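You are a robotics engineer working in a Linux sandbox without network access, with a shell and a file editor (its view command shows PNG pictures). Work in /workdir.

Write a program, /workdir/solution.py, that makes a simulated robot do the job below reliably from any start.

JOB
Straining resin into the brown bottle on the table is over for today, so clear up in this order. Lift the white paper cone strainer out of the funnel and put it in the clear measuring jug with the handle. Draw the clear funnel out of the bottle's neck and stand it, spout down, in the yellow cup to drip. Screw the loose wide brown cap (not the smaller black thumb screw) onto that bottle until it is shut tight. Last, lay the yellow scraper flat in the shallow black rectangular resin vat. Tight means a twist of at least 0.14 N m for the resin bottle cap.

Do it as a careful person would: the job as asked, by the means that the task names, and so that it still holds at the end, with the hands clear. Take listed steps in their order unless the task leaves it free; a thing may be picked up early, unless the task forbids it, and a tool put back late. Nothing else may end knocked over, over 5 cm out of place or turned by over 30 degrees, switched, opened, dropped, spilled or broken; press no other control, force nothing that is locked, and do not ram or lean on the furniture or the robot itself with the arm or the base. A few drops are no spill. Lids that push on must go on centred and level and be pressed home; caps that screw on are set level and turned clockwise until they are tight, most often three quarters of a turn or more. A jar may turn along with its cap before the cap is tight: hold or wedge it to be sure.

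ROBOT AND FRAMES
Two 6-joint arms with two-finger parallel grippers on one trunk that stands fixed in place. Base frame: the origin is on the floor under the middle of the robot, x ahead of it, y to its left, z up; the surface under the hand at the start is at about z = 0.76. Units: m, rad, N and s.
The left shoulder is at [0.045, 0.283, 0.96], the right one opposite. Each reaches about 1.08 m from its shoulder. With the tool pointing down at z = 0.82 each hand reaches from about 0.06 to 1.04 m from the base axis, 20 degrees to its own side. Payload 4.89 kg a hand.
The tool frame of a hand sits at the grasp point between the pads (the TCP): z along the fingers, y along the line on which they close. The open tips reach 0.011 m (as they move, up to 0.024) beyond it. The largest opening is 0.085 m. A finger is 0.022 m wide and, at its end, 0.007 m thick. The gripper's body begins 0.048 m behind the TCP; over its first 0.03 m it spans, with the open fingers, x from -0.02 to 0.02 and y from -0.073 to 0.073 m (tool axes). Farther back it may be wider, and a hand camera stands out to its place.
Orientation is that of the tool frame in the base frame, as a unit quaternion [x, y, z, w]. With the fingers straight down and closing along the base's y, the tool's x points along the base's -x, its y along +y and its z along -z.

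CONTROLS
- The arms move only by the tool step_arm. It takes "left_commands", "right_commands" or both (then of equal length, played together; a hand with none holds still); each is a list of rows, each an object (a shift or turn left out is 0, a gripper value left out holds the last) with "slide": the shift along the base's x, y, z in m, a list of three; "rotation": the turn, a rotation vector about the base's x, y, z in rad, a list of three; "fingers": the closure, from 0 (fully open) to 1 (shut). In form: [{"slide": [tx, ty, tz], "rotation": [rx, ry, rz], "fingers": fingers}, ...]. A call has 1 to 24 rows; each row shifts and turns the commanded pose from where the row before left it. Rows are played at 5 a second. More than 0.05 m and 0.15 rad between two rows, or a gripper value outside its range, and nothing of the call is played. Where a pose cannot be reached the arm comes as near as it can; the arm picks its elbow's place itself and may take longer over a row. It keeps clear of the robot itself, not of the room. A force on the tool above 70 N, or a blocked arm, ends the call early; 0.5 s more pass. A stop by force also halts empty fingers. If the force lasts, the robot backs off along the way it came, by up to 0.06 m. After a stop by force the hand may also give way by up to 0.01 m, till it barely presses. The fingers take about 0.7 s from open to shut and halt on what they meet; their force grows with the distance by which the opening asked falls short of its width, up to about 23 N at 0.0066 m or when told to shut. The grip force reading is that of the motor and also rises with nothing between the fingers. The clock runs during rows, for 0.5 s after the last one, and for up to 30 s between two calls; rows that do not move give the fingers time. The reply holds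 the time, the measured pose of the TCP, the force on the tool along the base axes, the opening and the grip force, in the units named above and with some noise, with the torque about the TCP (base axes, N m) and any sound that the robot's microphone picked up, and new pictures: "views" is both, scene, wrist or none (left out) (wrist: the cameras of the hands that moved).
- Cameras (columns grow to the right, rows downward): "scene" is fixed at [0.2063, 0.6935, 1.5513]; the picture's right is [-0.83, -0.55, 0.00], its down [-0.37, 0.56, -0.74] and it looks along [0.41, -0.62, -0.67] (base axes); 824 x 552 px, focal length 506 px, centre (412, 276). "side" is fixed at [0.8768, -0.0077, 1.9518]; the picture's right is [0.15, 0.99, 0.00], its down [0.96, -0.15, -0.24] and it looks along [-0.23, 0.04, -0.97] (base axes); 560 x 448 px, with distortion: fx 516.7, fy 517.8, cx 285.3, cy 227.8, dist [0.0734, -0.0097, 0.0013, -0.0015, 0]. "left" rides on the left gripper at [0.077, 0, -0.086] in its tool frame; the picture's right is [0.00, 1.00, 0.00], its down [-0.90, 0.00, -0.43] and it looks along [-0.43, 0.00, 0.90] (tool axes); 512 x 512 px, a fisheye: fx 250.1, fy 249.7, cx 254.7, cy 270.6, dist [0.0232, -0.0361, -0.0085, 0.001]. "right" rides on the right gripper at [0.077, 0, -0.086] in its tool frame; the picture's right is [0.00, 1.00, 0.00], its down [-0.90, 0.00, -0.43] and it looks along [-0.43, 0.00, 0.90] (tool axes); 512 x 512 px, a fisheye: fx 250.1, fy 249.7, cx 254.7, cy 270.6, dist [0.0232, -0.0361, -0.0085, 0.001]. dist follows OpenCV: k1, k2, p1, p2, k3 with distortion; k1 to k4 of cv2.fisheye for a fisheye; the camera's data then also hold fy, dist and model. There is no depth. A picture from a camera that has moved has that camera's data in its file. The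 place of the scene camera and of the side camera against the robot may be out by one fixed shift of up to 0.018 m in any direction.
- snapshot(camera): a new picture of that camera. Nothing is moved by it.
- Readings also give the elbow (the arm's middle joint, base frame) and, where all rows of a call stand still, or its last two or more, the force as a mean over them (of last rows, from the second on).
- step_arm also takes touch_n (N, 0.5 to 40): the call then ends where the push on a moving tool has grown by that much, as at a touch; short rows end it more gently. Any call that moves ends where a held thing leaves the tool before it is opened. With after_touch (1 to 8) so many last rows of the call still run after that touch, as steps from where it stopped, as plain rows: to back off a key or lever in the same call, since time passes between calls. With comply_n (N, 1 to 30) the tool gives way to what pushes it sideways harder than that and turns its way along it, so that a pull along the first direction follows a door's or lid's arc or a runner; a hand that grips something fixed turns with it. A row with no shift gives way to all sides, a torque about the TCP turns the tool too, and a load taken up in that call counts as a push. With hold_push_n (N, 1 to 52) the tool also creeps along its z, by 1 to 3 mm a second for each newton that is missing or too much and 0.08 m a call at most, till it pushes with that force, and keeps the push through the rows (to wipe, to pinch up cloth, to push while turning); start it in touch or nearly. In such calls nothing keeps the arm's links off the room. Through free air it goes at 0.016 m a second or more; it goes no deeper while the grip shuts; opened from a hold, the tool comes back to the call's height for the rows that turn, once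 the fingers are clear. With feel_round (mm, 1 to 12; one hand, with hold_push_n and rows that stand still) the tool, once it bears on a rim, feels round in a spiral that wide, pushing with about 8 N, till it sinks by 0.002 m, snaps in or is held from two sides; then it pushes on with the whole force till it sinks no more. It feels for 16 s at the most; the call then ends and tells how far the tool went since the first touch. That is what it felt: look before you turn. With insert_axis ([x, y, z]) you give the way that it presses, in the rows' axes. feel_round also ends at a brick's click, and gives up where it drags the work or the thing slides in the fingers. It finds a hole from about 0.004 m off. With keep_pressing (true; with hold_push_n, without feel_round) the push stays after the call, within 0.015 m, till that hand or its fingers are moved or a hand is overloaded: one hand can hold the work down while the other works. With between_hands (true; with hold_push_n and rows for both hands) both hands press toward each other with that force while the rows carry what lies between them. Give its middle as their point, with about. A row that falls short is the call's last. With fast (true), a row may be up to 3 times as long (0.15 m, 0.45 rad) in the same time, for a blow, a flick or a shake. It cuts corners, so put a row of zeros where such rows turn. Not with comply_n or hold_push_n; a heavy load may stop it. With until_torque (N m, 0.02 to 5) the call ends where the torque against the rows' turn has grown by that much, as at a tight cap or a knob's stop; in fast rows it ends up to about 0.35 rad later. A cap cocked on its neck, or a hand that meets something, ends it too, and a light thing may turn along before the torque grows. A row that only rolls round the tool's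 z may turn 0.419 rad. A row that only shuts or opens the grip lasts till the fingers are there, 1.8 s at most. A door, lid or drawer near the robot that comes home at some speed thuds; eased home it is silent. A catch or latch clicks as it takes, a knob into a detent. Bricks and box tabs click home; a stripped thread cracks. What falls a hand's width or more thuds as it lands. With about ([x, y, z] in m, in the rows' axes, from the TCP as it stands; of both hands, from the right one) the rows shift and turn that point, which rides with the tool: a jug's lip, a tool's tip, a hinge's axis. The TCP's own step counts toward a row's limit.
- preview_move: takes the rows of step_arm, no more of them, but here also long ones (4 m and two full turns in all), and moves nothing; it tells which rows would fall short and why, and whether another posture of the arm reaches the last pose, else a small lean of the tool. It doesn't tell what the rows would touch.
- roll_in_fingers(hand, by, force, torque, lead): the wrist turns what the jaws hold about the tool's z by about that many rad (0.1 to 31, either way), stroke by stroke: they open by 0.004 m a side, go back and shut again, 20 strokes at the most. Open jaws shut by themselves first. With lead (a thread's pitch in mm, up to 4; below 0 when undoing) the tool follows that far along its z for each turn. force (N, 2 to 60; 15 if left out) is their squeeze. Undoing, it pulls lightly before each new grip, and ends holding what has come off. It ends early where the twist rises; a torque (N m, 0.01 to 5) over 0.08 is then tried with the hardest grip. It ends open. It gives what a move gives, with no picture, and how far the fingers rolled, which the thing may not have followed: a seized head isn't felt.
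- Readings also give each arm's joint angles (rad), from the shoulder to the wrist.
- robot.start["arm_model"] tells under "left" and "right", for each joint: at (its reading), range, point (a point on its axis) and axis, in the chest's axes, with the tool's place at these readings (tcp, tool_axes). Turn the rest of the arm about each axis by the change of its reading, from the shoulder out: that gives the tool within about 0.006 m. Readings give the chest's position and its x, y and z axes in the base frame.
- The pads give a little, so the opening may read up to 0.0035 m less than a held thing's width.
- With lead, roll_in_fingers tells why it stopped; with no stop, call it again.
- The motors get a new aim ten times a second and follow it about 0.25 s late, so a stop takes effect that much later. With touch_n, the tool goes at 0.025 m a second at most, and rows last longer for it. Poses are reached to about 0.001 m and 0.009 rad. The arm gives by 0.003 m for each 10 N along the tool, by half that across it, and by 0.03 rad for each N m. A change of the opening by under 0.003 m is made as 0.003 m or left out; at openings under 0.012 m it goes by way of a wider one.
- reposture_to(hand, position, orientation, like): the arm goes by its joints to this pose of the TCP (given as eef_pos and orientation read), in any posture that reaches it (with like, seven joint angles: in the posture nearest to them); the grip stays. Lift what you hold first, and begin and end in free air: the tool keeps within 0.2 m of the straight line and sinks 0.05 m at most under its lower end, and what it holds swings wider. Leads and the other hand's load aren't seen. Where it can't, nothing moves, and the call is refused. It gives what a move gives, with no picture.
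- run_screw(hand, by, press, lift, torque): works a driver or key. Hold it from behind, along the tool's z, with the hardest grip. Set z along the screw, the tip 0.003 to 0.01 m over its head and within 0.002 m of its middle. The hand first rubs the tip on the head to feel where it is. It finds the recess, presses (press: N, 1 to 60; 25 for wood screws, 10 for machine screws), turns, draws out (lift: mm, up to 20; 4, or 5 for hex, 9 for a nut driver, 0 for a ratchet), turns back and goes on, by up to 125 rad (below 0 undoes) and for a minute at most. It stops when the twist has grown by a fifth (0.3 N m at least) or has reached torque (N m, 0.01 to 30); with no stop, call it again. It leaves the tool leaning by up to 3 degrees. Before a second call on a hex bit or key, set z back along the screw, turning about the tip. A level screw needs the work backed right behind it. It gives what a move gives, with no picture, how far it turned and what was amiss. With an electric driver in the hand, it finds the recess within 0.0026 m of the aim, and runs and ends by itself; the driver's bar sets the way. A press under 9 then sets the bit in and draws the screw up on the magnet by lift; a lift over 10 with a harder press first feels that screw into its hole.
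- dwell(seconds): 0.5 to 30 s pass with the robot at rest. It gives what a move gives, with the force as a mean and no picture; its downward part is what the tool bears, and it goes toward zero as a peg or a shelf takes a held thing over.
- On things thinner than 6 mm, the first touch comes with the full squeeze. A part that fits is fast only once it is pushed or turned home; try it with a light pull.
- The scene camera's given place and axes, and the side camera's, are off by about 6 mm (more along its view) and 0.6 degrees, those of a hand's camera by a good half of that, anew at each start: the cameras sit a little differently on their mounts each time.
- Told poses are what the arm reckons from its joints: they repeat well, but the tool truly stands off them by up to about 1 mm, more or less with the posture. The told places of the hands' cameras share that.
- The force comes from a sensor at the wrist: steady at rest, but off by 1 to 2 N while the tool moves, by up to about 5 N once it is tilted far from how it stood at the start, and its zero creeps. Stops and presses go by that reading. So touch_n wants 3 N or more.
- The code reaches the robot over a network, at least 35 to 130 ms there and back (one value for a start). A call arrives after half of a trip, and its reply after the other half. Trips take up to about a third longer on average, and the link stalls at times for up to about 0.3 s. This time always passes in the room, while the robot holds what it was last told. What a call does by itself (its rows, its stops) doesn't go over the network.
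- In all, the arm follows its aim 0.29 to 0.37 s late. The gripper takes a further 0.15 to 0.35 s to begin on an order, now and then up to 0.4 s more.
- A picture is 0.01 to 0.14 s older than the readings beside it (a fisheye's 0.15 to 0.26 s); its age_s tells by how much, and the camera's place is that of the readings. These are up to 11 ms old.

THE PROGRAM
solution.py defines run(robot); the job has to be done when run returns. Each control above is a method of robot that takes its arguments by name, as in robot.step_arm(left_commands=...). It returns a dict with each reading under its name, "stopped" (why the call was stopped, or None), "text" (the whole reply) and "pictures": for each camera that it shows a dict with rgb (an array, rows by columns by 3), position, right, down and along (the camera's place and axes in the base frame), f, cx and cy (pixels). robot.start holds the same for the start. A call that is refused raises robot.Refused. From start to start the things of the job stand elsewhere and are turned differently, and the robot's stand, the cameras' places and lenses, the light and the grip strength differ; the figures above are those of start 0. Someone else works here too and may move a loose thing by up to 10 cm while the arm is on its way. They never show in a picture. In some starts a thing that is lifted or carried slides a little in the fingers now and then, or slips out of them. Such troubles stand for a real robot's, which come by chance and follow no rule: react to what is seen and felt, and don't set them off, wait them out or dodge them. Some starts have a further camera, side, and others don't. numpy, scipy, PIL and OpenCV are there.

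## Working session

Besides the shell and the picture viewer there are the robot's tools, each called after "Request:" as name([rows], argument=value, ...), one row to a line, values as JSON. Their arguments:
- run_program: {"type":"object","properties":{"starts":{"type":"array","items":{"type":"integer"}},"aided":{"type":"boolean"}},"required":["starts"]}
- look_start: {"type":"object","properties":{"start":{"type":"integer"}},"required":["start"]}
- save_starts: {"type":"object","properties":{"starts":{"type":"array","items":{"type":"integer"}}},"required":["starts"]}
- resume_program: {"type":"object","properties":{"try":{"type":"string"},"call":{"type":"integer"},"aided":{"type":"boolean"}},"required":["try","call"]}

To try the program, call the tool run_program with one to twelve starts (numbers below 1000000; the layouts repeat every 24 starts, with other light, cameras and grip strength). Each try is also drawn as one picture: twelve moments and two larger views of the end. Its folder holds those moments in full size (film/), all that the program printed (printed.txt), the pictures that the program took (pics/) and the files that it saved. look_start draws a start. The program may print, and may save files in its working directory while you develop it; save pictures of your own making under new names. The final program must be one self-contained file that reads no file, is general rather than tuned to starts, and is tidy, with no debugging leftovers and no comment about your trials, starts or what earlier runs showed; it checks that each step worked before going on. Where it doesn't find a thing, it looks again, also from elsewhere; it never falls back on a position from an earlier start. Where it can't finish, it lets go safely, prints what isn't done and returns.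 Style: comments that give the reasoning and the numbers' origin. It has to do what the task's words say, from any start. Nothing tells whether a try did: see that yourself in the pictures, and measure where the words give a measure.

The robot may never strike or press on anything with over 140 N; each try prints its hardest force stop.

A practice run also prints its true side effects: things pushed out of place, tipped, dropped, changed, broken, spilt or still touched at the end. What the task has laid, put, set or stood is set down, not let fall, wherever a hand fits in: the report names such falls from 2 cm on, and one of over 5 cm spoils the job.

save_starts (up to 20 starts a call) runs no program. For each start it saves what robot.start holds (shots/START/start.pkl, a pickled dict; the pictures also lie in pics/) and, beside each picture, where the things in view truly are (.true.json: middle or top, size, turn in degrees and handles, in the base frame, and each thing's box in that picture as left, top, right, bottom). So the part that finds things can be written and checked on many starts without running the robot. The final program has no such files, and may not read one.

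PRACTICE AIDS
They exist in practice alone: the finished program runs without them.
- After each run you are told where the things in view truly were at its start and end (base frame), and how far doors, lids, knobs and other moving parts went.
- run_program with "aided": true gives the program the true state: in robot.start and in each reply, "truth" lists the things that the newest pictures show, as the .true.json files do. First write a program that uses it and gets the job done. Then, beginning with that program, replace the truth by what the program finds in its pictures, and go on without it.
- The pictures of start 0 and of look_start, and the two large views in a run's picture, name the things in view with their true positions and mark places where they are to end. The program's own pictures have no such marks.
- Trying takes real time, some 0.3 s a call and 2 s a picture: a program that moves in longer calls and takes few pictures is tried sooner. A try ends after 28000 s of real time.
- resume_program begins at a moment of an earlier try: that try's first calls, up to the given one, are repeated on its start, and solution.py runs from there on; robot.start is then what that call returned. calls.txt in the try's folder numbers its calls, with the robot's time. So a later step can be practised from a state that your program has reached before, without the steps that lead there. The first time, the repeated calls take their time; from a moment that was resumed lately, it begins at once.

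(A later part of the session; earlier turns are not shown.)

```bash
cd /workdir && wc -l src/*.py && cat src/00_head.py src/10_geometry.py src/20_camera.py src/30_shapes.py
```

```text
   29 src/00_head.py
   59 src/10_geometry.py
  180 src/20_camera.py
  316 src/30_shapes.py
  109 src/40_room.py
  139 src/50_arm.py
  256 src/60_cell.py
  360 src/70_job.py
  273 src/80_steps.py
 1721 total
"""Clear up after straining resin.

Strainer into the jug, funnel into the cup, cap onto the bottle, scraper into the vat.
Everything is found with the two hand cameras; base frame, metres, radians and newtons throughout.
"""
import contextlib
import copy

import cv2
import numpy as np
from scipy import ndimage
from scipy.optimize import least_squares
from scipy.spatial.transform import Rotation

TABLE = 0.76                            # height of the table top, as given
WORK_AREA = (0.30, 1.16, -0.72, 0.72)   # x from, to and y from, to: what the two hands can reach of it
UP = np.array([0.0, 0.0, 1.0])
SIDE = {"left": 1, "right": -1}
OTHER = {"left": "right", "right": "left"}


class Trouble(Exception):
    """A step did not work out."""


class NoWay(Trouble):
    """A move was not begun, since no clear way was found for it."""


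# ---------------------------------------------------------------------------------------------
# Geometry
# ---------------------------------------------------------------------------------------------

def norm(v):
    return np.linalg.norm(v, axis=-1)


def unit(v):
    return v / (norm(v)[..., None] + 1e-12)


def wrap(angle):
    return (angle + np.pi) % (2 * np.pi) - np.pi


def heading(angle):
    """Level unit vector(s) at that azimuth."""
    angle = np.asarray(angle, float)
    return np.stack([np.cos(angle), np.sin(angle), 0 * angle], -1)


def azimuth(v):
    return np.arctan2(v[..., 1], v[..., 0])


def turn(rotation_vector):
    return Rotation.from_rotvec(rotation_vector).as_matrix()


def frame(position, axes=np.eye(3)):
    """A 4 x 4 rigid transform."""
    result = np.eye(4)
    result[:3, :3], result[:3, 3] = axes, position
    return result


def standing(x, y, yaw=0.0, z=TABLE):
    return frame([x, y, z], turn(yaw * UP))


def carry(transform, points):
    return points @ transform[:3, :3].T + transform[:3, 3]


def tilt_of(transform):
    return np.arccos(np.clip(transform[2, 2], -1, 1))


def block(xs, ys, zs, count=4):
    """Points that fill a box."""
    return np.stack(np.meshgrid(*(np.linspace(*span, count) for span in (xs, ys, zs))), -1).reshape(-1, 3)


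def tip_reach(opening):
    """How far the finger tips stand beyond the TCP: 0.024 shut and 0.011 open, on links 0.057 long."""
    return 0.024 - 0.057 + np.sqrt(0.057 ** 2 - (opening / 2 - 0.006) ** 2)


# ---------------------------------------------------------------------------------------------
# Pictures
# ---------------------------------------------------------------------------------------------

class View:
    """One fisheye picture of a hand's camera, with the place it was taken from."""

    FIELD = np.radians(62)      # the image circle ends 64 degrees off the axis

    def __init__(self, picture, tool, opening, mount, gain):
        self.told_eye = np.array(picture["position"], float)
        self.told_axes = np.array([picture[name] for name in ("right", "down", "along")], float)
        self.focal = np.array([picture["f"], picture.get("fy", picture["f"])], float)
        self.centre = np.array([picture["cx"], picture["cy"]], float)
        self.lens = np.r_[np.array(picture["dist"], float)[3::-1], 1.0]
        self.set_mount(mount)
        # In logarithms, shade and exposure change only the first channel: brightness, redness, yellowness.
        logs = np.log(np.minimum(np.asarray(picture["rgb"], np.float32) * np.float32(gain), 320) + 8)
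        colour = np.dstack([logs.mean(2), logs[..., 0] - logs[..., 1], logs[..., 1] - logs[..., 2]])
        self.colour = cv2.GaussianBlur(colour, (0, 0), 0.7)
        self.clear = np.ones(logs.shape[:2], np.uint8)
        tip, half = tip_reach(opening), opening / 2
        self.hide(carry(tool, block((-0.02, 0.02), (-0.035, 0.035), (-0.09, -0.059))))
        for side in (-1, 1):        # each finger: its pad, its two links and its knuckle
            mirror = np.array([1, side, 1])
            pad = block((-0.011, 0.011), (half + 0.001, half + 0.008), (tip - 0.04, tip - 0.002))
            joint = block((-0.014, 0.014), (half + 0.002, half + 0.03), (tip - 0.06, tip - 0.044))
            knuckle = block((-0.018, 0.018), (0.012, 0.068), (-0.09, -0.066))
            self.hide(carry(tool, np.r_[pad, joint[joint[:, 1] < half + 0.015]] * mirror))
            self.hide(carry(tool, np.r_[joint, knuckle] * mirror))

    def set_mount(self, mount):
        """Correct the told place by a shift and a turn (six numbers) in the camera's own axes."""
        self.eye = self.told_eye + mount[:3] @ self.told_axes
        self.axes = turn(mount[3:]).T @ self.told_axes

    def hide(self, points):
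        """Leave out the part of the picture that a convex body of these points covers."""
        pixels, off_axis = self.project(points)
        pixels = pixels[off_axis < 1.7]
        if len(pixels) > 2:
            hull = cv2.convexHull(pixels.round().astype(np.int32))
            cv2.fillConvexPoly(self.clear, hull, 0)
            cv2.polylines(self.clear, [hull], True, 0, 5)

    def without(self, bodies, spheres=()):
        """A copy of this view that leaves out convex bodies, each given by points, and spheres (x, y, z, radius)."""
        other = copy.copy(self)
        other.clear = self.clear.copy()
        for points in bodies:
            other.hide(points)
        for sphere in spheres:
            across = np.linalg.svd([sphere[:3] - self.eye])[2][1:]
            other.hide(sphere[:3] + 1.1 * sphere[3] * heading(AROUND[::5])[:, :2] @ across)
        return other

    def project(self, points):
        """Pixels of points, and their angles off the camera's axis."""
        local = (points - self.eye) @ self.axes.T
        radius = np.hypot(local[..., 0], local[..., 1]) + 1e-9
        angle = np.arctan2(radius, local[..., 2])
        bent = angle * np.polyval(self.lens, np.minimum(angle, 1.2) ** 2)
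        return local[..., :2] * (bent / radius)[..., None] * self.focal + self.centre, angle

    def on_level(self, pixels, z):
        """Where the rays of pixels meet the level z."""
        flat = (pixels - self.centre) / self.focal
        bent = angle = norm(flat) + 1e-9
        for _ in range(8):
            angle = bent / np.polyval(self.lens, angle ** 2)
        rays = np.c_[flat * (np.sin(angle) / bent)[:, None], np.cos(angle)] @ self.axes
        return self.eye + rays * ((z - self.eye[2]) / rays[:, 2])[:, None]

    def at_pixels(self, pixels, image=None):
        """Colours at a 2-D array of pixels, and whether these show the room."""
        pixels = pixels.astype(np.float32)
        inside = norm((pixels - self.centre) / self.focal) < self.FIELD * np.polyval(self.lens, self.FIELD ** 2)
        shown = cv2.remap(self.clear, pixels, None, cv2.INTER_NEAREST) > 0
        return cv2.remap(self.colour if image is None else image, pixels, None, cv2.INTER_LINEAR), shown & inside

    def from_above(self, grid, z, image=None):
        """The picture laid onto the level z, and how sharply it shows each cell (0 where it doesn't, 1 at best)."""
        points = grid.coarse + z * UP
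        rays = points - self.eye
        pixel_size = norm(rays) / self.focal[0] / np.sqrt(np.maximum(-unit(rays)[..., 2], 1e-6))
        colour, shown = self.at_pixels(grid.refine(self.project(points)[0]), image)
        sharpness = grid.refine(1 / (1 + (pixel_size / 0.002) ** 2))
        return colour, sharpness * cv2.erode(shown.astype(np.uint8), np.ones((5, 5)))


class Grid:
    """A raster over the table; rows run along x and columns along y."""

    COARSE = 4      # projection is smooth, so it is worked out for every fourth cell only

    def __init__(self, area, step):
        self.step, self.origin = step, np.array([area[0], area[2]], float)
        counts = [int((area[k + 1] - area[k]) / step / self.COARSE) + 1 for k in (0, 2)]
        self.shape = (counts[0] * self.COARSE, counts[1] * self.COARSE)
        cells = np.stack(np.meshgrid(*map(np.arange, counts), indexing="ij"), -1)
        self.coarse = np.dstack([self.place((cells + 0.5) * self.COARSE - 0.5), np.zeros(counts)])

    def place(self, cells):
        return self.origin + np.asarray(cells) * self.step

    def cell(self, places):
        return (np.asarray(places)[..., :2] - self.origin) / self.step

    def refine(self, values):
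        return cv2.resize(values.astype(np.float32), self.shape[::-1], interpolation=cv2.INTER_LINEAR)


def table_colour(views):
    """The table fills most of the work area, so its colour is the median there."""
    grid = Grid(WORK_AREA, 0.01)
    laid = [view.from_above(grid, TABLE) for view in views]
    return np.median(np.concatenate([colour[sharpness > 0.4] for colour, sharpness in laid]), 0)


def is_table(colour, table):
    """Where colours are the table's: its grain, gloss and shadows make it greyer or darker, but not another hue."""
    bright, red, yellow = np.moveaxis(cv2.GaussianBlur(colour, (0, 0), 1.2), -1, 0)
    hue_off = abs(np.arctan2(yellow, red) - np.arctan2(table[2], table[1]))
    return (abs(red / table[1] - 1.05) < 0.55) & (hue_off < 0.33) & (bright < table[0] + 0.7)


def grain_matches(views, table, reach):
    """Pairs of pixels in two views that show the same bit of the table's grain, within reach cells of 1.5 mm."""
    grid, half = Grid(WORK_AREA, 0.0015), 18
    laid = []
    for view in views:
        colour, sharpness = view.from_above(grid, TABLE)
        bare = (sharpness > 0.3) & is_table(colour, table)
        grain = cv2.GaussianBlur(colour[..., 0], (0, 0), 1.0) - cv2.GaussianBlur(colour[..., 0], (0, 0), 6)
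        laid.append((grain, cv2.blur(bare.astype(np.float32), (2 * half + 13,) * 2, borderType=0) > 0.95))
    matches, far = [], half + reach
    for a, (grain_a, bare_a) in enumerate(laid):
        for b, (grain_b, bare_b) in enumerate(laid[:a]):
            for i, j in np.argwhere((bare_a & bare_b)[far:-far:half, far:-far:half]) * half + far:
                score = cv2.matchTemplate(grain_b[i - far:i + far + 1, j - far:j + far + 1],
                                          grain_a[i - half:i + half + 1, j - half:j + half + 1], cv2.TM_CCOEFF_NORMED)
                u, v = np.unravel_index(score.argmax(), score.shape)
                if score[u, v] < 0.6 or min(u, v) == 0 or max(u, v) == 2 * reach:
                    continue
                # A parabola through the peak gives its place, and how well it is fixed along and across the grain.
                s = score[u - 1:u + 2, v - 1:v + 2]
                mixed = (s[0, 2] + s[2, 0] - s[0, 0] - s[2, 2]) / 4
                bend = np.array([[2 * s[1, 1] - s[0, 1] - s[2, 1], mixed], [mixed, 2 * s[1, 1] - s[1, 0] - s[1, 2]]])
                if np.linalg.eigvalsh(bend)[0] > 1e-3:
                    shift = np.array([u, v]) - reach + np.linalg.solve(bend, [s[2, 1] - s[0, 1], s[1, 2] - s[1, 0]]) / 2
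                    matches.append((a, b, views[a].project(np.r_[grid.place((i, j)), TABLE])[0],
                                    views[b].project(np.r_[grid.place((i, j) + shift), TABLE])[0],
                                    np.linalg.cholesky(bend / (1.05 - s[1, 1])).T))
    return matches


def calibrate(views, table):
    """Find how a camera really sits on its hand: all its pictures must put the table's grain in the same place."""
    mount = np.zeros(6)
    spread = np.r_[[0.004] * 3, [0.008] * 3]    # what is told of the mounts: some 4 mm and half a degree
    for reach in (9, 3):
        matches = grain_matches(views, table, reach)
        if len(matches) < 20:
            break
        first, second, first_pixels, second_pixels, weights = map(np.array, zip(*matches))

        def misfit(trial):
            gaps = np.zeros((len(matches), 3))
            for k, view in enumerate(views):
                view.set_mount(trial)
                gaps[first == k] += view.on_level(first_pixels[first == k], TABLE)
                gaps[second == k] -= view.on_level(second_pixels[second == k], TABLE)
            return np.r_[np.einsum("nij,nj->ni", weights, gaps[:, :2] * 1000).ravel(), trial / spread]

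        mount = least_squares(misfit, mount, loss="soft_l1", f_scale=0.3, x_scale=0.001).x
        for view in views:
            view.set_mount(mount)
    return mount


# ---------------------------------------------------------------------------------------------
# The things, and how they are found
# ---------------------------------------------------------------------------------------------

AROUND = np.linspace(0, 2 * np.pi, 60, endpoint=False)


def circle(radius, z):
    return radius * heading(AROUND) + z * UP


def polygon(corners, step=0.005):
    """Points about a step apart along a closed line through the corners."""
    corners = np.array(corners, float)
    return np.concatenate([a + (b - a) * (np.arange(n)[:, None] + 0.5) / n
                           for a, b in zip(corners, np.roll(corners, -1, 0)) for n in [int(norm(b - a) / step) + 1]])


def rectangle(x, y, z):
    return polygon([(x, y, z), (-x, y, z), (-x, -y, z), (x, -y, z)], 0.007)


def strainer_rim(angle):
    """The strainer's wavy rim, from its tip; the two ears lie at angles 0 and pi, where it dips."""
    angle = np.asarray(angle, float)
    radius = 0.0771 + 0.0031 * np.cos(2 * angle)
    height = 0.1151 - 0.0105 * np.cos(2 * angle) - 0.0013 * np.cos(4 * angle)
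    return radius[..., None] * heading(angle) + height[..., None] * UP


class Wall:
    """A band between two closed counter-clockwise curves. Each curve shows as an edge "all" round, on the
    side "near" to the eye, on the "far" side, or not at all; a round band shows its two flanks too."""

    def __init__(self, lower, upper, lower_shows, upper_shows, flanks=True):
        self.lower, self.upper, self.shows, self.flanks = lower, upper, (lower_shows, upper_shows), flanks
        self.along = unit(np.roll(upper, -1, 0) - np.roll(upper, 1, 0))
        self.outward = np.cross(self.along, upper - lower)

    def edges(self, eye):
        """Points on the edges that an eye sees, with the edges' directions."""
        facing = ((eye - self.upper) * self.outward).sum(1)
        seen = {"all": np.isfinite(facing), "near": facing > 0, "far": facing < 0, None: np.isnan(facing)}
        from_below = all(self.shows) and eye[2] < self.lower[0, 2]
        parts = [(curve[seen[shows]], self.along[seen[shows]])
                 for curve, shows in zip((self.lower, self.upper), self.shows[::-1 if from_below else 1])]
        for i in np.flatnonzero(facing * np.roll(facing, -1) < 0) if self.flanks else []:
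            j = (i + 1) % len(facing)
            share = facing[i] / (facing[i] - facing[j])
            low, high = (curve[i] + share * (curve[j] - curve[i]) for curve in (self.lower, self.upper))
            steps = np.linspace(0.08, 0.92, int(norm(high - low) / 0.006) + 2)[:, None]
< truncated lines 331-344 >
...riod = walls, mark, period
        self.inside = np.stack([mark[::3] * [share, share, level] for share in (0.3, 0.7) for level in levels])
        self.colour, self.spread = np.array(colour, np.float32), np.array(spread, np.float32)
        self.points = np.concatenate([np.r_[wall.lower, wall.upper] for wall in walls])
        self.step = 0.003 + norm(mark[:, :2]).max() / 10        # fine enough for a search not to miss it

    def edges(self, eye):
        parts = [part for wall in self.walls for part in wall.edges(eye)]
        return np.concatenate([part[0] for part in parts]), np.concatenate([part[1] for part in parts])

    def likeness(self, colour):
        return np.exp(-0.5 * (((colour - self.colour) / self.spread) ** 2).sum(-1))


BLADE = block((-0.074, -0.03), (-0.024, 0.024), (0.0, 0.002), 2)        # of the scraper


def scraper_shape():
    """A thin blade 0.042 wide that runs into a handle 0.023 wide and 0.01 high; x points to the handle's end."""
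    half = [(0.0705, 0.003, 0.008), (0.0675, 0.0085, 0.008), (0.060, 0.0113, 0.008), (0.003, 0.0113, 0.008),
            (-0.022, 0.0085, 0.004), (-0.040, 0.0185, 0.002), (-0.0705, 0.021, 0.001)]
    top = polygon(half + [(x, -y, z) for x, y, z in half[::-1]], 0.004)
    return Shape([Wall(top * [1, 1, 0.2], top, "near", "far", False)], top * [1, 1, 0] + 0.005 * UP,
                 (5.3, 0.05, 0.45), (0.6, 0.14, 0.25), 2 * np.pi)


# Sizes and colours were measured from close pictures of the things.
WHITE = (5.5, 0.0, 0.0), (0.45, 0.12, 0.14)
BOTTLE_WALLS = [Wall(circle(0.0375, 0.003), circle(0.0375, 0.123), "near", None),         # body
                Wall(circle(0.0187, 0.145), circle(0.0185, 0.166), None, None),           # neck
                Wall(circle(0.016, 0.15), circle(0.016, 0.168), None, "all", False)]      # mouth
CAP_WALLS = [Wall(circle(0.0215, 0.0), circle(0.0212, 0.0215), "near", "all")]
SHAPES = {
    "strainer": Shape([Wall(0.55 * strainer_rim(AROUND), strainer_rim(AROUND), None, "all")],
                      circle(0.072, 0.108), *WHITE, np.pi),
    "funnel": Shape([Wall(circle(0.016, 0.039), circle(0.042, 0.083), None, None),
                     Wall(circle(0.0453, 0.082), circle(0.0453, 0.0855), "near", "far", False)],
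                    circle(0.0445, 0.0855), *WHITE),
    "bottle": Shape(BOTTLE_WALLS, circle(0.0375, 0.123), (4.2, 0.22, 0.1), (0.6, 0.14, 0.12),
                    levels=(1.12,)),        # the shoulder, above the white label
    "jug": Shape([Wall(circle(0.0485, 0.002), circle(0.0595, 0.145), "all", "all")], circle(0.0595, 0.145),
                 (4.9, 0.21, 0.13), (0.5, 0.16, 0.13), levels=(1.0, 0.55, 0.1)),
    "cup": Shape([Wall(circle(0.027, 0.0), circle(0.0365, 0.1), "near", "all")], circle(0.0365, 0.1),
                 (5.0, 0.19, 0.93), (0.8, 0.18, 0.4), levels=(1.0, 0.55, 0.1)),
    "cap": Shape(CAP_WALLS, circle(0.0212, 0.0215), (4.35, 0.25, 0.15), (0.5, 0.12, 0.11)),
    "vat": Shape([Wall(rectangle(0.082, 0.054, 0.0), rectangle(0.082, 0.054, 0.026), "near", "far", False),
                  Wall(rectangle(0.076, 0.048, 0.004), rectangle(0.076, 0.048, 0.026), "far", "near", False)],
                 rectangle(0.074, 0.045, 0.012), (5.15, 0.0, -0.04), (0.7, 0.14, 0.18), np.pi),
    "scraper": scraper_shape(),
}

# How things may lie after a fall, where they show no level mark. On its side a cone rests on its tip and its rim.
OVERTURNED = {"funnel": frame(0.0855 * UP, turn([np.pi, 0, 0])), "cap": frame(0.0215 * UP, turn([np.pi, 0, 0]))}
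FALLEN = {"strainer": [frame(0.004 * UP, turn([1.04, 0, 0])), np.eye(4)],
          "funnel": [frame(0.005 * UP, turn([1.12, 0, 0])), OVERTURNED["funnel"]],
          "cap": [frame(0.0215 * UP, turn([np.pi / 2, 0, 0]))]}
OPEN_CAP = Shape(CAP_WALLS, circle(0.0212, 0.0215), (4.0, 0.11, 0.06), (0.5, 0.1, 0.1))    # overturned: its grey inside

CONTRAST = np.array([1.0, 2.0, 2.0], np.float32)    # the table's grain is mostly in brightness, so hue counts double

# How far a fit may move a thing from where it began: three shifts, then three turns.
ON_LEVEL = np.array([0.05, 0.05, 1e-5, 1e-5, 1e-5, 1.0])
LOOSE = np.array([0.01, 0.01, 0.006, 0.1, 0.1, 0.5])
IN_GRIP = np.array([0.004, 0.001, 0.004, 0.02, 0.1, 0.02])      # in the tool's axes: between flat pads it can slide and pivot


def freedom_of(pose):
    """What rests squarely on the table, any way up, stays so; what rests in another thing, or askew, may lean."""
    upright, square = pose[2, 2] > 0.5, abs(np.sin(2 * tilt_of(pose))) < 0.002
    return ON_LEVEL if square and (pose[2, 3] < TABLE + 0.002 or not upright) else LOOSE


def moved(pose, change, pivot):
    """A pose after a change that is given in the frame pivot."""
    return pivot @ frame(change[:3], turn(change[3:])) @ np.linalg.inv(pivot) @ pose


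def edge_evidence(shape, pose, pivot, view, reach):
    """For each edge point of the shape in a view: where edges lie across it within reach (offsets in pixels),
    how clear they are (0 to 1), how the point moves across with the pose, and how many pixels reach is."""
    points, directions = shape.edges(carry(np.linalg.inv(pose), view.eye))
    pixels = view.project(carry(pose, points))[0]
    along = unit(view.project(carry(pose, points + 1e-4 * directions))[0] - pixels)
    across = along[:, ::-1] * [1, -1]
    span = max(2.5, min(reach * view.focal[0] / norm(pose[:3, 3] - view.eye), 20))
    offsets = np.arange(-23, 24.0)
    lines = [view.at_pixels(pixels[:, None] + offsets[:, None] * across[:, None] + shift * along[:, None])
             for shift in (-1.3, 0, 1.3)]       # three lines side by side play down edges that run askew
    profile = sum(colour for colour, _ in lines) / 3
    shown = ndimage.minimum_filter1d(lines[1][1], 5, 1)
    step = norm((profile[:, 2:] - profile[:, :-2]) * CONTRAST)
    before, here, after = step[:, :-2], step[:, 1:-1], step[:, 2:]
    peaks = (here > before) & (here >= after) & shown[:, 2:-2] & (abs(offsets[2:-2]) <= span + 1)
    where = offsets[2:-2] + peaks * 0.5 * (after - before) / np.maximum(2 * here - before - after, 1e-6)
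    clearness = peaks * here ** 2 / (here ** 2 + 0.12 ** 2)     # 0.12 is about twice the step of the grain
    nudged = [view.project(carry(moved(pose, 1e-4 * axis, pivot), points))[0] for axis in np.eye(6)]
    motion = ((nudged - pixels) * across).sum(2).T / 1e-4
    keep = shown[:, 23]
    return where[keep], clearness[keep], motion[keep], np.full(keep.sum(), span)


def fit(shape, pose, views, freedom=ON_LEVEL, reach=0.008, pivot=None):
    """Move the shape till its edges lie on edges in the views.

    Returns the pose, and the share of its visible edges that the views bear out.
    """
    if pivot is None:
        pivot, turning_shows = frame(pose[:3, 3]), shape.period or abs(pose[2, 2]) < 0.9
        freedom = freedom * [1, 1, 1, 1, 1, 1 if turning_shows else 1e-5]
    start, total = pose, np.zeros(6)
    for share in (1.0, 0.5, 0.2):
        evidence = [edge_evidence(shape, pose, pivot, view, share * reach) for view in views]
        where, clearness, motion, span = map(np.concatenate, zip(*evidence))
        if len(where) < 15:
            return start, 0.0
        change = np.zeros(6)
        for narrowing in (0.6, 0.5, 0.4, 0.3, 0.25, 0.2):
            # Each point leans to the edges near it, softly at first; one with no clear edge near counts little.
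            width = np.maximum(span * narrowing, 0.8)[:, None]
            pull = clearness * np.exp(-0.5 * ((where - (motion @ change)[:, None]) / width) ** 2)
            pull /= pull.sum(1, keepdims=True) + 0.3
            weights = pull.sum(1)
            change = np.linalg.solve(motion.T @ (motion * weights[:, None]) + np.diag(8 / freedom ** 2),
                                     motion.T @ (pull * where).sum(1) - 8 * total / freedom ** 2)
        pose, total = moved(pose, change, pivot), total + change
    near = abs(where - (motion @ change)[:, None]) < 1.5
    return pose, float((clearness * near).max(1).mean())


def colour_match(shape, pose, views):
    """How well the inside of the shape has the shape's colour, from 0 to 1."""
    found = [shape.likeness(colour[shown]) for view in views
             for colour, shown in [view.at_pixels(view.project(carry(pose, shape.inside))[0])]]
    found = np.concatenate(found)
    return float(found.mean()) if len(found) > 8 else 0.0


def edge_lines(colour):
    """A picture's gradients (down + i right), squared: that keeps their line and loses their sign. At most 1 long."""
    smooth = cv2.GaussianBlur(colour * CONTRAST, (0, 0), 0.8)
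    slope = ((cv2.Sobel(smooth, -1, 0, 1) + 1j * cv2.Sobel(smooth, -1, 1, 0)) ** 2).sum(2) / 16
    return slope / (abs(slope) + 0.12 ** 2)


def candidates(shape, views, area, base, count):
    """The likeliest poses of a shape that stands upright at height base, by its mark's edge and colour.

    Laid onto the mark's level, all views show the mark in the same place, while things at other heights blur.
    """
    grid = Grid(area, 0.002)
    edges, likeness, weight = (np.zeros(grid.shape, kind) for kind in (np.complex64, np.float32, np.float32))
    for view in views:
        colour, sharpness = view.from_above(grid, base + shape.mark[0, 2])
        edges += sharpness * edge_lines(colour)
        likeness += sharpness * shape.likeness(colour)
        weight += sharpness
    edges, likeness = (field / (weight + 0.05) for field in (edges, likeness))
    half = int(norm(shape.mark[:, :2]).max() / grid.step) + 3
    yaws = np.arange(0, shape.period + 1e-6, np.radians(6)) if shape.period and np.ptp(norm(shape.mark)) > 1e-6 else [0]
    scores = []
    for yaw in yaws:
        curve = carry(standing(0, 0, yaw), shape.mark)[:, :2] / grid.step + half
        along = unit(np.roll(curve, -1, 0) - np.roll(curve, 1, 0))
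        line = np.zeros((2 * half + 1,) * 2, np.complex64)
        np.add.at(line, tuple(curve.round().astype(int).T), -(along @ [1, 1j]) ** 2 / len(curve))
        inside = cv2.fillPoly(np.zeros(line.shape, np.float32), [curve[:, ::-1].round().astype(np.int32)], 1)
        outline = sum(cv2.filter2D(part(edges).copy(), -1, part(line).copy(), borderType=0)
                      for part in (np.real, np.imag))
        scores.append(np.maximum(outline, 0) * cv2.filter2D(likeness, -1, inside / inside.sum(), borderType=0))
    best, turned = np.max(scores, 0), np.argmax(scores, 0)
    peaks = np.argwhere((best == ndimage.maximum_filter(best, 11)) & (best > 0.3 * best.max()) & (best > 0.01))
    peaks = sorted(map(tuple, peaks), key=lambda cell: -best[cell])[:count]
    return [standing(*grid.place(cell), yaws[turned[cell]], base) for cell in peaks]


def sweep(shape, views, places, attitude, count):
    """The likeliest poses of a shape in an attitude, turned any way, with its middle over one of the places.

    Slower than candidates, but it asks for no level mark: the shape's edges are tried in the pictures themselves.
    """
    middle, images, found = places.mean(0), [], []
    height = carry(attitude, shape.points)[:, 2].mean()
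    for view in views:
        lines = edge_lines(view.colour).astype(np.complex64)
        image = np.dstack([lines.real, lines.imag, shape.likeness(view.colour) ** 0.25])    # shade alters the colour
        distance = max(norm(middle + height * UP - view.eye), 0.15)
        images.append(cv2.GaussianBlur(image, (0, 0), shape.step / 2 * view.focal[0] / distance))
    period = 2 * np.pi if abs(attitude[2, 2]) < 0.99 else shape.period
    for yaw in np.arange(0, period or 0.1, np.radians(12)):
        pose = standing(0, 0, yaw, 0) @ attitude
        pose[:2, 3] -= carry(pose, shape.points).mean(0)[:2]
        outline, likeness, seen = np.zeros((3, len(places)))
        for view, image in zip(views, images):
            points, directions = (part[::3] for part in shape.edges(carry(np.linalg.inv(pose), view.eye - middle)))
            ends = view.project(carry(pose, np.array([points, points + 1e-4 * directions])) + middle)[0]
            across = -(unit(ends[1] - ends[0]) @ [1j, 1]) ** 2
            values, shown = view.at_pixels(view.project(carry(pose, points) + places[:, None])[0], image)
            outline += (shown * (values[..., 0] * across.real + values[..., 1] * across.imag)).mean(1)
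            likeness += (shown * values[..., 2]).mean(1)
            seen += shown.mean(1)
        scores = outline * likeness / (seen + 1) ** 2
        for _ in range(3):
            best = places[scores.argmax()]
            found.append((scores.max(), frame(best) @ pose))
            scores[norm(places - best) < 0.04] = -1
    return [pose for _, pose in sorted(found, key=lambda item: -item[0])[:count]]


def area_round(near, reach):
    return np.clip(np.repeat(near, 2) + np.array([-reach, reach] * 2), *np.repeat(np.reshape(WORK_AREA, (2, 2)).T, 2, 1))


def places_in(area, step):
    return Grid(area, step / Grid.COARSE).coarse.reshape(-1, 3) + TABLE * UP


def rated(shape, guesses, views):
    """The guesses fitted to the views, each with a score: its edges' support times its colour's match."""
    fits = [fit(shape, guess, views, freedom_of(guess)) for guess in guesses]
    return [(pose, support * colour_match(shape, pose, views)) for pose, support in fits]


def find(name, views, base=TABLE, near=(0.0, 0.0), far=np.inf):
    """Pose and score of a thing that stands upright at the height base, no farther than far from a place."""
    shape = SHAPES[name]
    if name == "strainer":      # its rim is far from level
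        guesses = sweep(shape, views, places_in(area_round(near, far), shape.step), frame((base - TABLE) * UP), 8)
    else:
        guesses = candidates(shape, views, area_round(near, far + norm(shape.mark[:, :2]).max() + 0.02), base, 4)
    found = [(pose, score) for pose, score in rated(shape, guesses, views) if norm(pose[:2, 3] - near) < far]
    return max(found, key=lambda item: item[1], default=(None, 0.0))


def right_way_up(pose, views):
    """The cap's pose, overturned if a near view shows plainly that it is the other way up.

    On its far half, the open end has a rim 0.25 to 0.5 brighter than the inside; the closed end is even to about 0.1.
    From too near, the hand's own shadow hides that.
    """
    for view in views:
        for is_open, end in ((False, pose), (True, pose @ OVERTURNED["cap"])):
            eye = carry(np.linalg.inv(end), view.eye) - 0.0215 * UP
            arcs = np.linspace(0.0165, 0.021, 10)[:, None, None] * -heading(azimuth(eye) + np.linspace(-1.2, 1.2, 25))
            colour, shown = view.at_pixels(view.project(carry(end, arcs + 0.0215 * UP))[0])
            if 0.14 < norm(eye) < 0.22 and unit(eye)[2] > 0.35 and shown.all(0).sum() > 8:
                bright = np.median(colour[:, shown.all(0), 0], 1)
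                rim = bright[-3:].max() - bright[:5].min()
                if rim < 0.1 if is_open else rim > 0.22:
                    return pose @ OVERTURNED["cap"]
    return pose
```

```bash
cd /workdir && cat src/40_room.py src/50_arm.py
```

```text
# ---------------------------------------------------------------------------------------------
# What else stands in the way
# ---------------------------------------------------------------------------------------------

def clutter_heights(views, table):
    """How high other things may stand on the table, as (grid, heights).

    Space through which any view shows the bare table is empty. What is left over, from the table up,
    holds the things, and errs on the safe side.
    """
    grid = Grid(WORK_AREA, 0.005)
    masks = [is_table(view.colour, table).astype(np.float32) for view in views]
    heights, solid = np.zeros(grid.shape), None
    for level in np.arange(0.005, 0.24, 0.01):
        bare, seen = np.zeros(grid.shape), np.zeros(grid.shape)
        for view, mask in zip(views, masks):
            share, sharpness = view.from_above(grid, TABLE + level, mask)
            bare += (sharpness > 0.02) & (share > 0.9)
            seen += sharpness > 0.02
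        if solid is None:
            # The floor round the table is not bare table either, but nothing stands there.
            top = np.argwhere(ndimage.binary_opening(bare > 0.6 * seen, iterations=4))[:, ::-1].astype(np.int32)
            top = cv2.fillConvexPoly(np.zeros(grid.shape, np.uint8), cv2.convexHull(top), 1)
            solid = np.maximum.accumulate(ndimage.binary_erosion(top, iterations=4), 0)
        solid &= ndimage.binary_opening((seen > 0) & (bare == 0))
        heights[solid] = level + 0.005
    return grid, heights


# The work lamp's white shade hangs over the table, at the height of the wrists: a cone with its rim down.
LAMP = Shape([Wall(circle(0.187, 0.0), circle(0.045, 0.14), "near", None)], circle(0.187, 0.0), *WHITE)
LAMP_RIM = 1.20


def find_lamp(views):
    """The pose of the lamp's shade (None if none is seen): a cone that is white inside its flanks, and not outside."""
    places = np.stack(np.meshgrid(np.arange(0.8, 1.35, 0.015), np.arange(-0.7, 0.7, 0.015), [LAMP_RIM]), -1)
    places = places.reshape(-1, 3)
    heights, shares = (np.ravel(a) for a in np.meshgrid(np.linspace(0.02, 0.12, 5), np.linspace(-1, 1, 8)))
    radii = np.interp(heights, [0, 0.14], [0.187, 0.045])
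    total = np.zeros(len(places))
    for view in views:
        across = unit(np.cross(places - view.eye, UP))[:, None]
        for sign, offsets in ((1, shares * (radii - 0.015)), (-1, np.sign(shares) * (radii + 0.03))):
            colour, shown = view.at_pixels(view.project(places[:, None] + offsets[:, None] * across
                                                        + heights[:, None] * UP)[0])
            total += sign * ((LAMP.likeness(colour) - 0.5) * shown).mean(1)
    pose, support = fit(LAMP, frame(places[total.argmax()]), views, ON_LEVEL + [0, 0, 0.01, 0, 0, 0], 0.03)
    return pose if support > 0.3 else None


# Solids that enclose each thing, in its own frame: lower radius, upper radius, from z, to z, and half the
# length and width of a rectangle that the round section is swept over. The jug's takes in its handle, at any yaw.
BULK = {
    "strainer": [(0.006, 0.093, 0.0, 0.125, 0, 0)],
    "funnel": [(0.007, 0.007, 0.0, 0.025, 0, 0), (0.009, 0.048, 0.025, 0.086, 0, 0)],
    "bottle": [(0.0375, 0.0375, 0.0, 0.135, 0, 0), (0.022, 0.022, 0.135, 0.173, 0, 0)],
    "jug": [(0.085, 0.1, 0.0, 0.145, 0, 0)],
    "cup": [(0.028, 0.037, 0.0, 0.1, 0, 0)],
    "cap": [(0.0215, 0.0215, 0.0, 0.022, 0, 0)],
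    "vat": [(0.01, 0.01, 0.0, 0.027, 0.08, 0.045)],
    "scraper": [(0.011, 0.011, 0.0, 0.01, 0.06, 0.008)],
    "lamp": [(0.19, 0.05, 0.0, 0.15, 0, 0), (0.05, 0.05, -0.09, 0.0, 0, 0)],
    "lamp stand": [(0.02, 0.02, -0.07, 0.0, 0.15, 0.25)],
}


def bulk_points(name, extra=0.0):
    """Points on the outside of a thing's bulk, grown by extra."""
    round_about = heading(AROUND[2::5])
    return np.concatenate([round_about * (radius + extra) + np.sign(round_about) * [x, y, 0] + z * UP
                           for low, high, bottom, top, x, y in BULK[name]
                           for radius, z in ((low, bottom), ((low + high) / 2, (bottom + top) / 2), (high, top + extra))])


def bulk_distance(name, pose, points):
    """Signed distance of points from a thing's bulk."""
    local = (points - pose[:3, 3]) @ pose[:3, :3]
    nearest = np.inf
    for low, high, bottom, top, x, y in BULK[name]:
        out = np.hypot(np.maximum(abs(local[..., 0]) - x, 0), np.maximum(abs(local[..., 1]) - y, 0))
        up, tall, flare = local[..., 2] - bottom, top - bottom, high - low
        past_end = abs(up - tall / 2) - tall / 2
        to_end = np.hypot(np.maximum(out - np.where(up < tall / 2, low, high), 0), past_end)
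        share = np.clip(((out - low) * flare + up * tall) / (flare ** 2 + tall ** 2), 0, 1)
        past_flank = out - low - share * flare
        distance = np.minimum(to_end, np.hypot(past_flank, up - share * tall))
        nearest = np.minimum(nearest, np.where((past_flank < 0) & (past_end < 0), -distance, distance))
    return nearest


class Clutter:
    """Distances from the things on the table that are no part of the job."""

    CELL = 0.01

    def __init__(self, grid, heights):
        self.origin = np.r_[grid.origin + grid.step / 2, TABLE + self.CELL / 2]
        heights = heights.reshape(len(heights) // 2, 2, -1, 2).max((1, 3))
        solid = (heights[..., None] > (np.arange(36) + 0.5) * self.CELL) & (heights[..., None] > 0.015)
        solid[-1, -1, 0] = True         # a far corner, so that distances are defined on a bare table too
        outside, inside = (ndimage.distance_transform_edt(part) for part in (~solid, solid))
        self.field = np.where(solid, 0.5 - inside, outside - 0.5) * self.CELL

    def distance(self, points):
        return ndimage.map_coordinates(self.field, np.moveaxis((points - self.origin) / self.CELL, -1, 0),
                                       order=1, mode="nearest")


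# ---------------------------------------------------------------------------------------------
# The arms' shape and reach
# ---------------------------------------------------------------------------------------------
# A hand's pose is six numbers: the TCP, a yaw about the vertical, and the fingers' lean from straight down
# (its direction in the yawed axes times its angle). Going straight between two poses of equal lean keeps a
# held thing upright, and since the yaw is not wrapped, it never takes the last joint through its stop.

DOWN = np.diag([-1.0, 1.0, -1.0])
CAMERA = np.array([0.077, 0.0, -0.086])     # in the tool frame, as given
CAMERA_LEAN = 0.445                         # of its axis towards the fingers, as given


def leaning(lean):
    return turn(np.stack([lean[..., 1], -lean[..., 0], 0 * lean[..., 0]], -1))


def tools_of(poses):
    """Tool frames (n, 4, 4) of poses (n, 6)."""
    poses = np.atleast_2d(poses)
    tools = np.tile(np.eye(4), (len(poses), 1, 1))
    tools[:, :3, :3] = turn(poses[:, 3:4] * UP) @ leaning(poses[:, 4:]) @ DOWN
    tools[:, :3, 3] = poses[:, :3]
    return tools


def tool_of(pose):
    return tools_of(pose)[0]


class Posture:
    """Where an arm's joints lie for tool frames (n, 4, 4), elbow up. Lengths are those of arm_model."""

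    def __init__(self, hand, tools):
        side, pointing = SIDE[hand], tools[:, :3, 2]
        self.base = np.array([0.06, side * 0.42, 0.96])
        self.wrist = tools[:, :3, 3] - 0.242 * pointing
        out = norm((self.wrist - self.base)[:, :2])
        # The forearm swings in an upright plane, and the wrist stands 0.134 off it, towards the robot's middle.
        self.plane = azimuth(self.wrist - self.base) + side * np.arcsin(np.minimum(0.134 / out, 1))
        self.outward = side * heading(self.plane + np.pi / 2)
        stub = unit(np.cross(pointing, side * self.outward))
        self.bend = self.wrist - 0.1 * stub
        self.fore = self.bend + 0.134 * self.outward
        span, direction = norm(self.fore - self.base), unit(self.fore - self.base)
        along = (0.425 ** 2 - 0.392 ** 2 + span ** 2) / (2 * span)
        rise = np.sqrt(np.maximum(0.425 ** 2 - along ** 2, 0))
        self.elbow = self.base + along[:, None] * direction + rise[:, None] * np.cross(direction, side * self.outward)
        self.roll = np.arctan2((np.cross(stub, tools[:, :3, 0]) * pointing).sum(1), -(stub * tools[:, :3, 0]).sum(1))
        # Room left before the arm is stretched or folded, or the wrist's axes line up; scaled like a clearance.
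        self.slack = np.min([2 * (0.808 - span), span - 0.22, out - 0.2,
                             0.3 * (0.93 - abs((pointing * self.outward).sum(1)))], 0)


def poses_of(hand, tools):
    """Poses (n, 6) of tool frames, with the yaw that the last joint can take."""
    tools = np.reshape(tools, (-1, 4, 4))
    pointing, posture = tools[:, :3, 2], Posture(hand, tools)
    angle = np.arccos(np.clip(-pointing[:, 2], -1, 1))
    upright = np.swapaxes(leaning(angle[:, None] * unit(pointing[:, :2])), 1, 2) @ tools[:, :3, :3] @ DOWN
    yaw = posture.plane + posture.roll + wrap(azimuth(upright[:, :, 0]) - posture.plane - posture.roll)
    return np.c_[tools[:, :3, 3], yaw, angle[:, None] * heading(azimuth(pointing) - yaw)[:, :2]]


def shifted(poses, shift):
    """Poses moved by a shift in the base frame."""
    return poses + np.concatenate([shift, np.zeros(np.shape(shift))], -1)


def backed(poses, distance):
    """Poses drawn back along the fingers."""
    return shifted(poses, -distance * tools_of(poses)[:, :3, 2].reshape(np.shape(poses)[:-1] + (3,)))


# Spheres (x, y, z, radius in the tool frame) round the gripper's body, its camera and the block opposite.
GRIPPER = np.array([(0, 0.05, -0.075, 0.021), (0, -0.05, -0.075, 0.021), (0, 0, -0.09, 0.038), (0, 0, -0.125, 0.04),
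                    (0, 0, -0.16, 0.04), (0.083, 0.008, -0.1, 0.025), (0.083, -0.008, -0.1, 0.025),
                    (0.05, 0, -0.115, 0.02), (-0.04, 0, -0.104, 0.026)])


def finger_spheres(opening):
    tip, half = tip_reach(opening), opening / 2
    return np.array([(0, side * (half + out), tip - back, radius) for side in (-1, 1)
                     for out, back, radius in ((0.004, 0.01, 0.011), (0.006, 0.03, 0.012), (0.015, 0.052, 0.018))])


class Body:
    """Spheres (n, k, 4) that enclose an arm at n poses: its links, its gripper, and its fingers with their load."""

    def __init__(self, hand, poses, opening, load=np.zeros((0, 3))):
        poses = np.atleast_2d(poses)
        tools = tools_of(poses)
        arm = Posture(hand, tools)
        shoulder, upper_end = (point - 0.138 * arm.outward for point in (arm.base, arm.elbow))

        def link(a, b, count, radius):
            centres = np.linspace(a, b, count, axis=1)
            return np.dstack([centres, np.full(centres.shape[:2], radius)])

        def on_tool(spheres):
            centres = np.einsum("nij,kj->nki", tools[:, :3, :3], spheres[:, :3]) + tools[:, None, :3, 3]
            return np.dstack([centres, np.tile(spheres[:, 3], (len(poses), 1))])

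        self.forearm = link(arm.elbow, arm.fore, 8, 0.05)
        self.links = np.hstack([link(shoulder, upper_end, 6, 0.062), link(upper_end, arm.elbow, 3, 0.065), self.forearm,
                                link(arm.fore + 0.015 * arm.outward, arm.bend, 4, 0.046),
                                link(arm.bend + 0.15 * (arm.bend - arm.wrist), arm.wrist, 3, 0.046),
                                link(arm.wrist - 0.018 * tools[:, :3, 2], arm.wrist + 0.05 * tools[:, :3, 2], 3, 0.044)])
        self.gripper = on_tool(GRIPPER)
        self.front = on_tool(np.r_[finger_spheres(opening), np.c_[load, np.full(len(load), 0.002)]])
        self.all = np.hstack([self.links, self.gripper, self.front])
        roll = poses[:, 3] - arm.plane
        roll += wrap(arm.roll - roll)
        self.slack = np.minimum(arm.slack, 0.3 * (2.98 - abs(roll)))        # the last joint stops at 3.05


def gap(first, second):
    """The least gap between two sets of spheres, for each of n poses."""
    a, b = first[..., :3], second[..., :3]
    squares = (a ** 2).sum(2)[:, :, None] + (b ** 2).sum(2)[:, None] - 2 * a @ np.swapaxes(b, 1, 2)
    return (np.sqrt(np.maximum(squares, 0)) - first[:, :, None, 3] - second[:, None, :, 3]).min((1, 2))


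def crowding(clearance):
    """What a clearance costs in choosing between ways: nothing from 0.05 on, 1 at nought, and steeply more below."""
    return (np.maximum(0.05 - clearance, 0) / 0.05) ** 2 + BLOCKED * (clearance < 0) * (1 - clearance)


BLOCKED = 100.0


def spaced(corners, step, swing):
    """Poses along straight lines through the corners, no more than a step and a swing apart."""
    result = [corners[0]]
    for a, b in zip(corners, corners[1:]):
        need = max(norm(b[:3] - a[:3]) / step, (abs(b[3] - a[3]) + norm(b[4:] - a[4:])) / swing)
        result.extend(np.linspace(a, b, int(need) + 2)[1:])
    return np.array(result)
```

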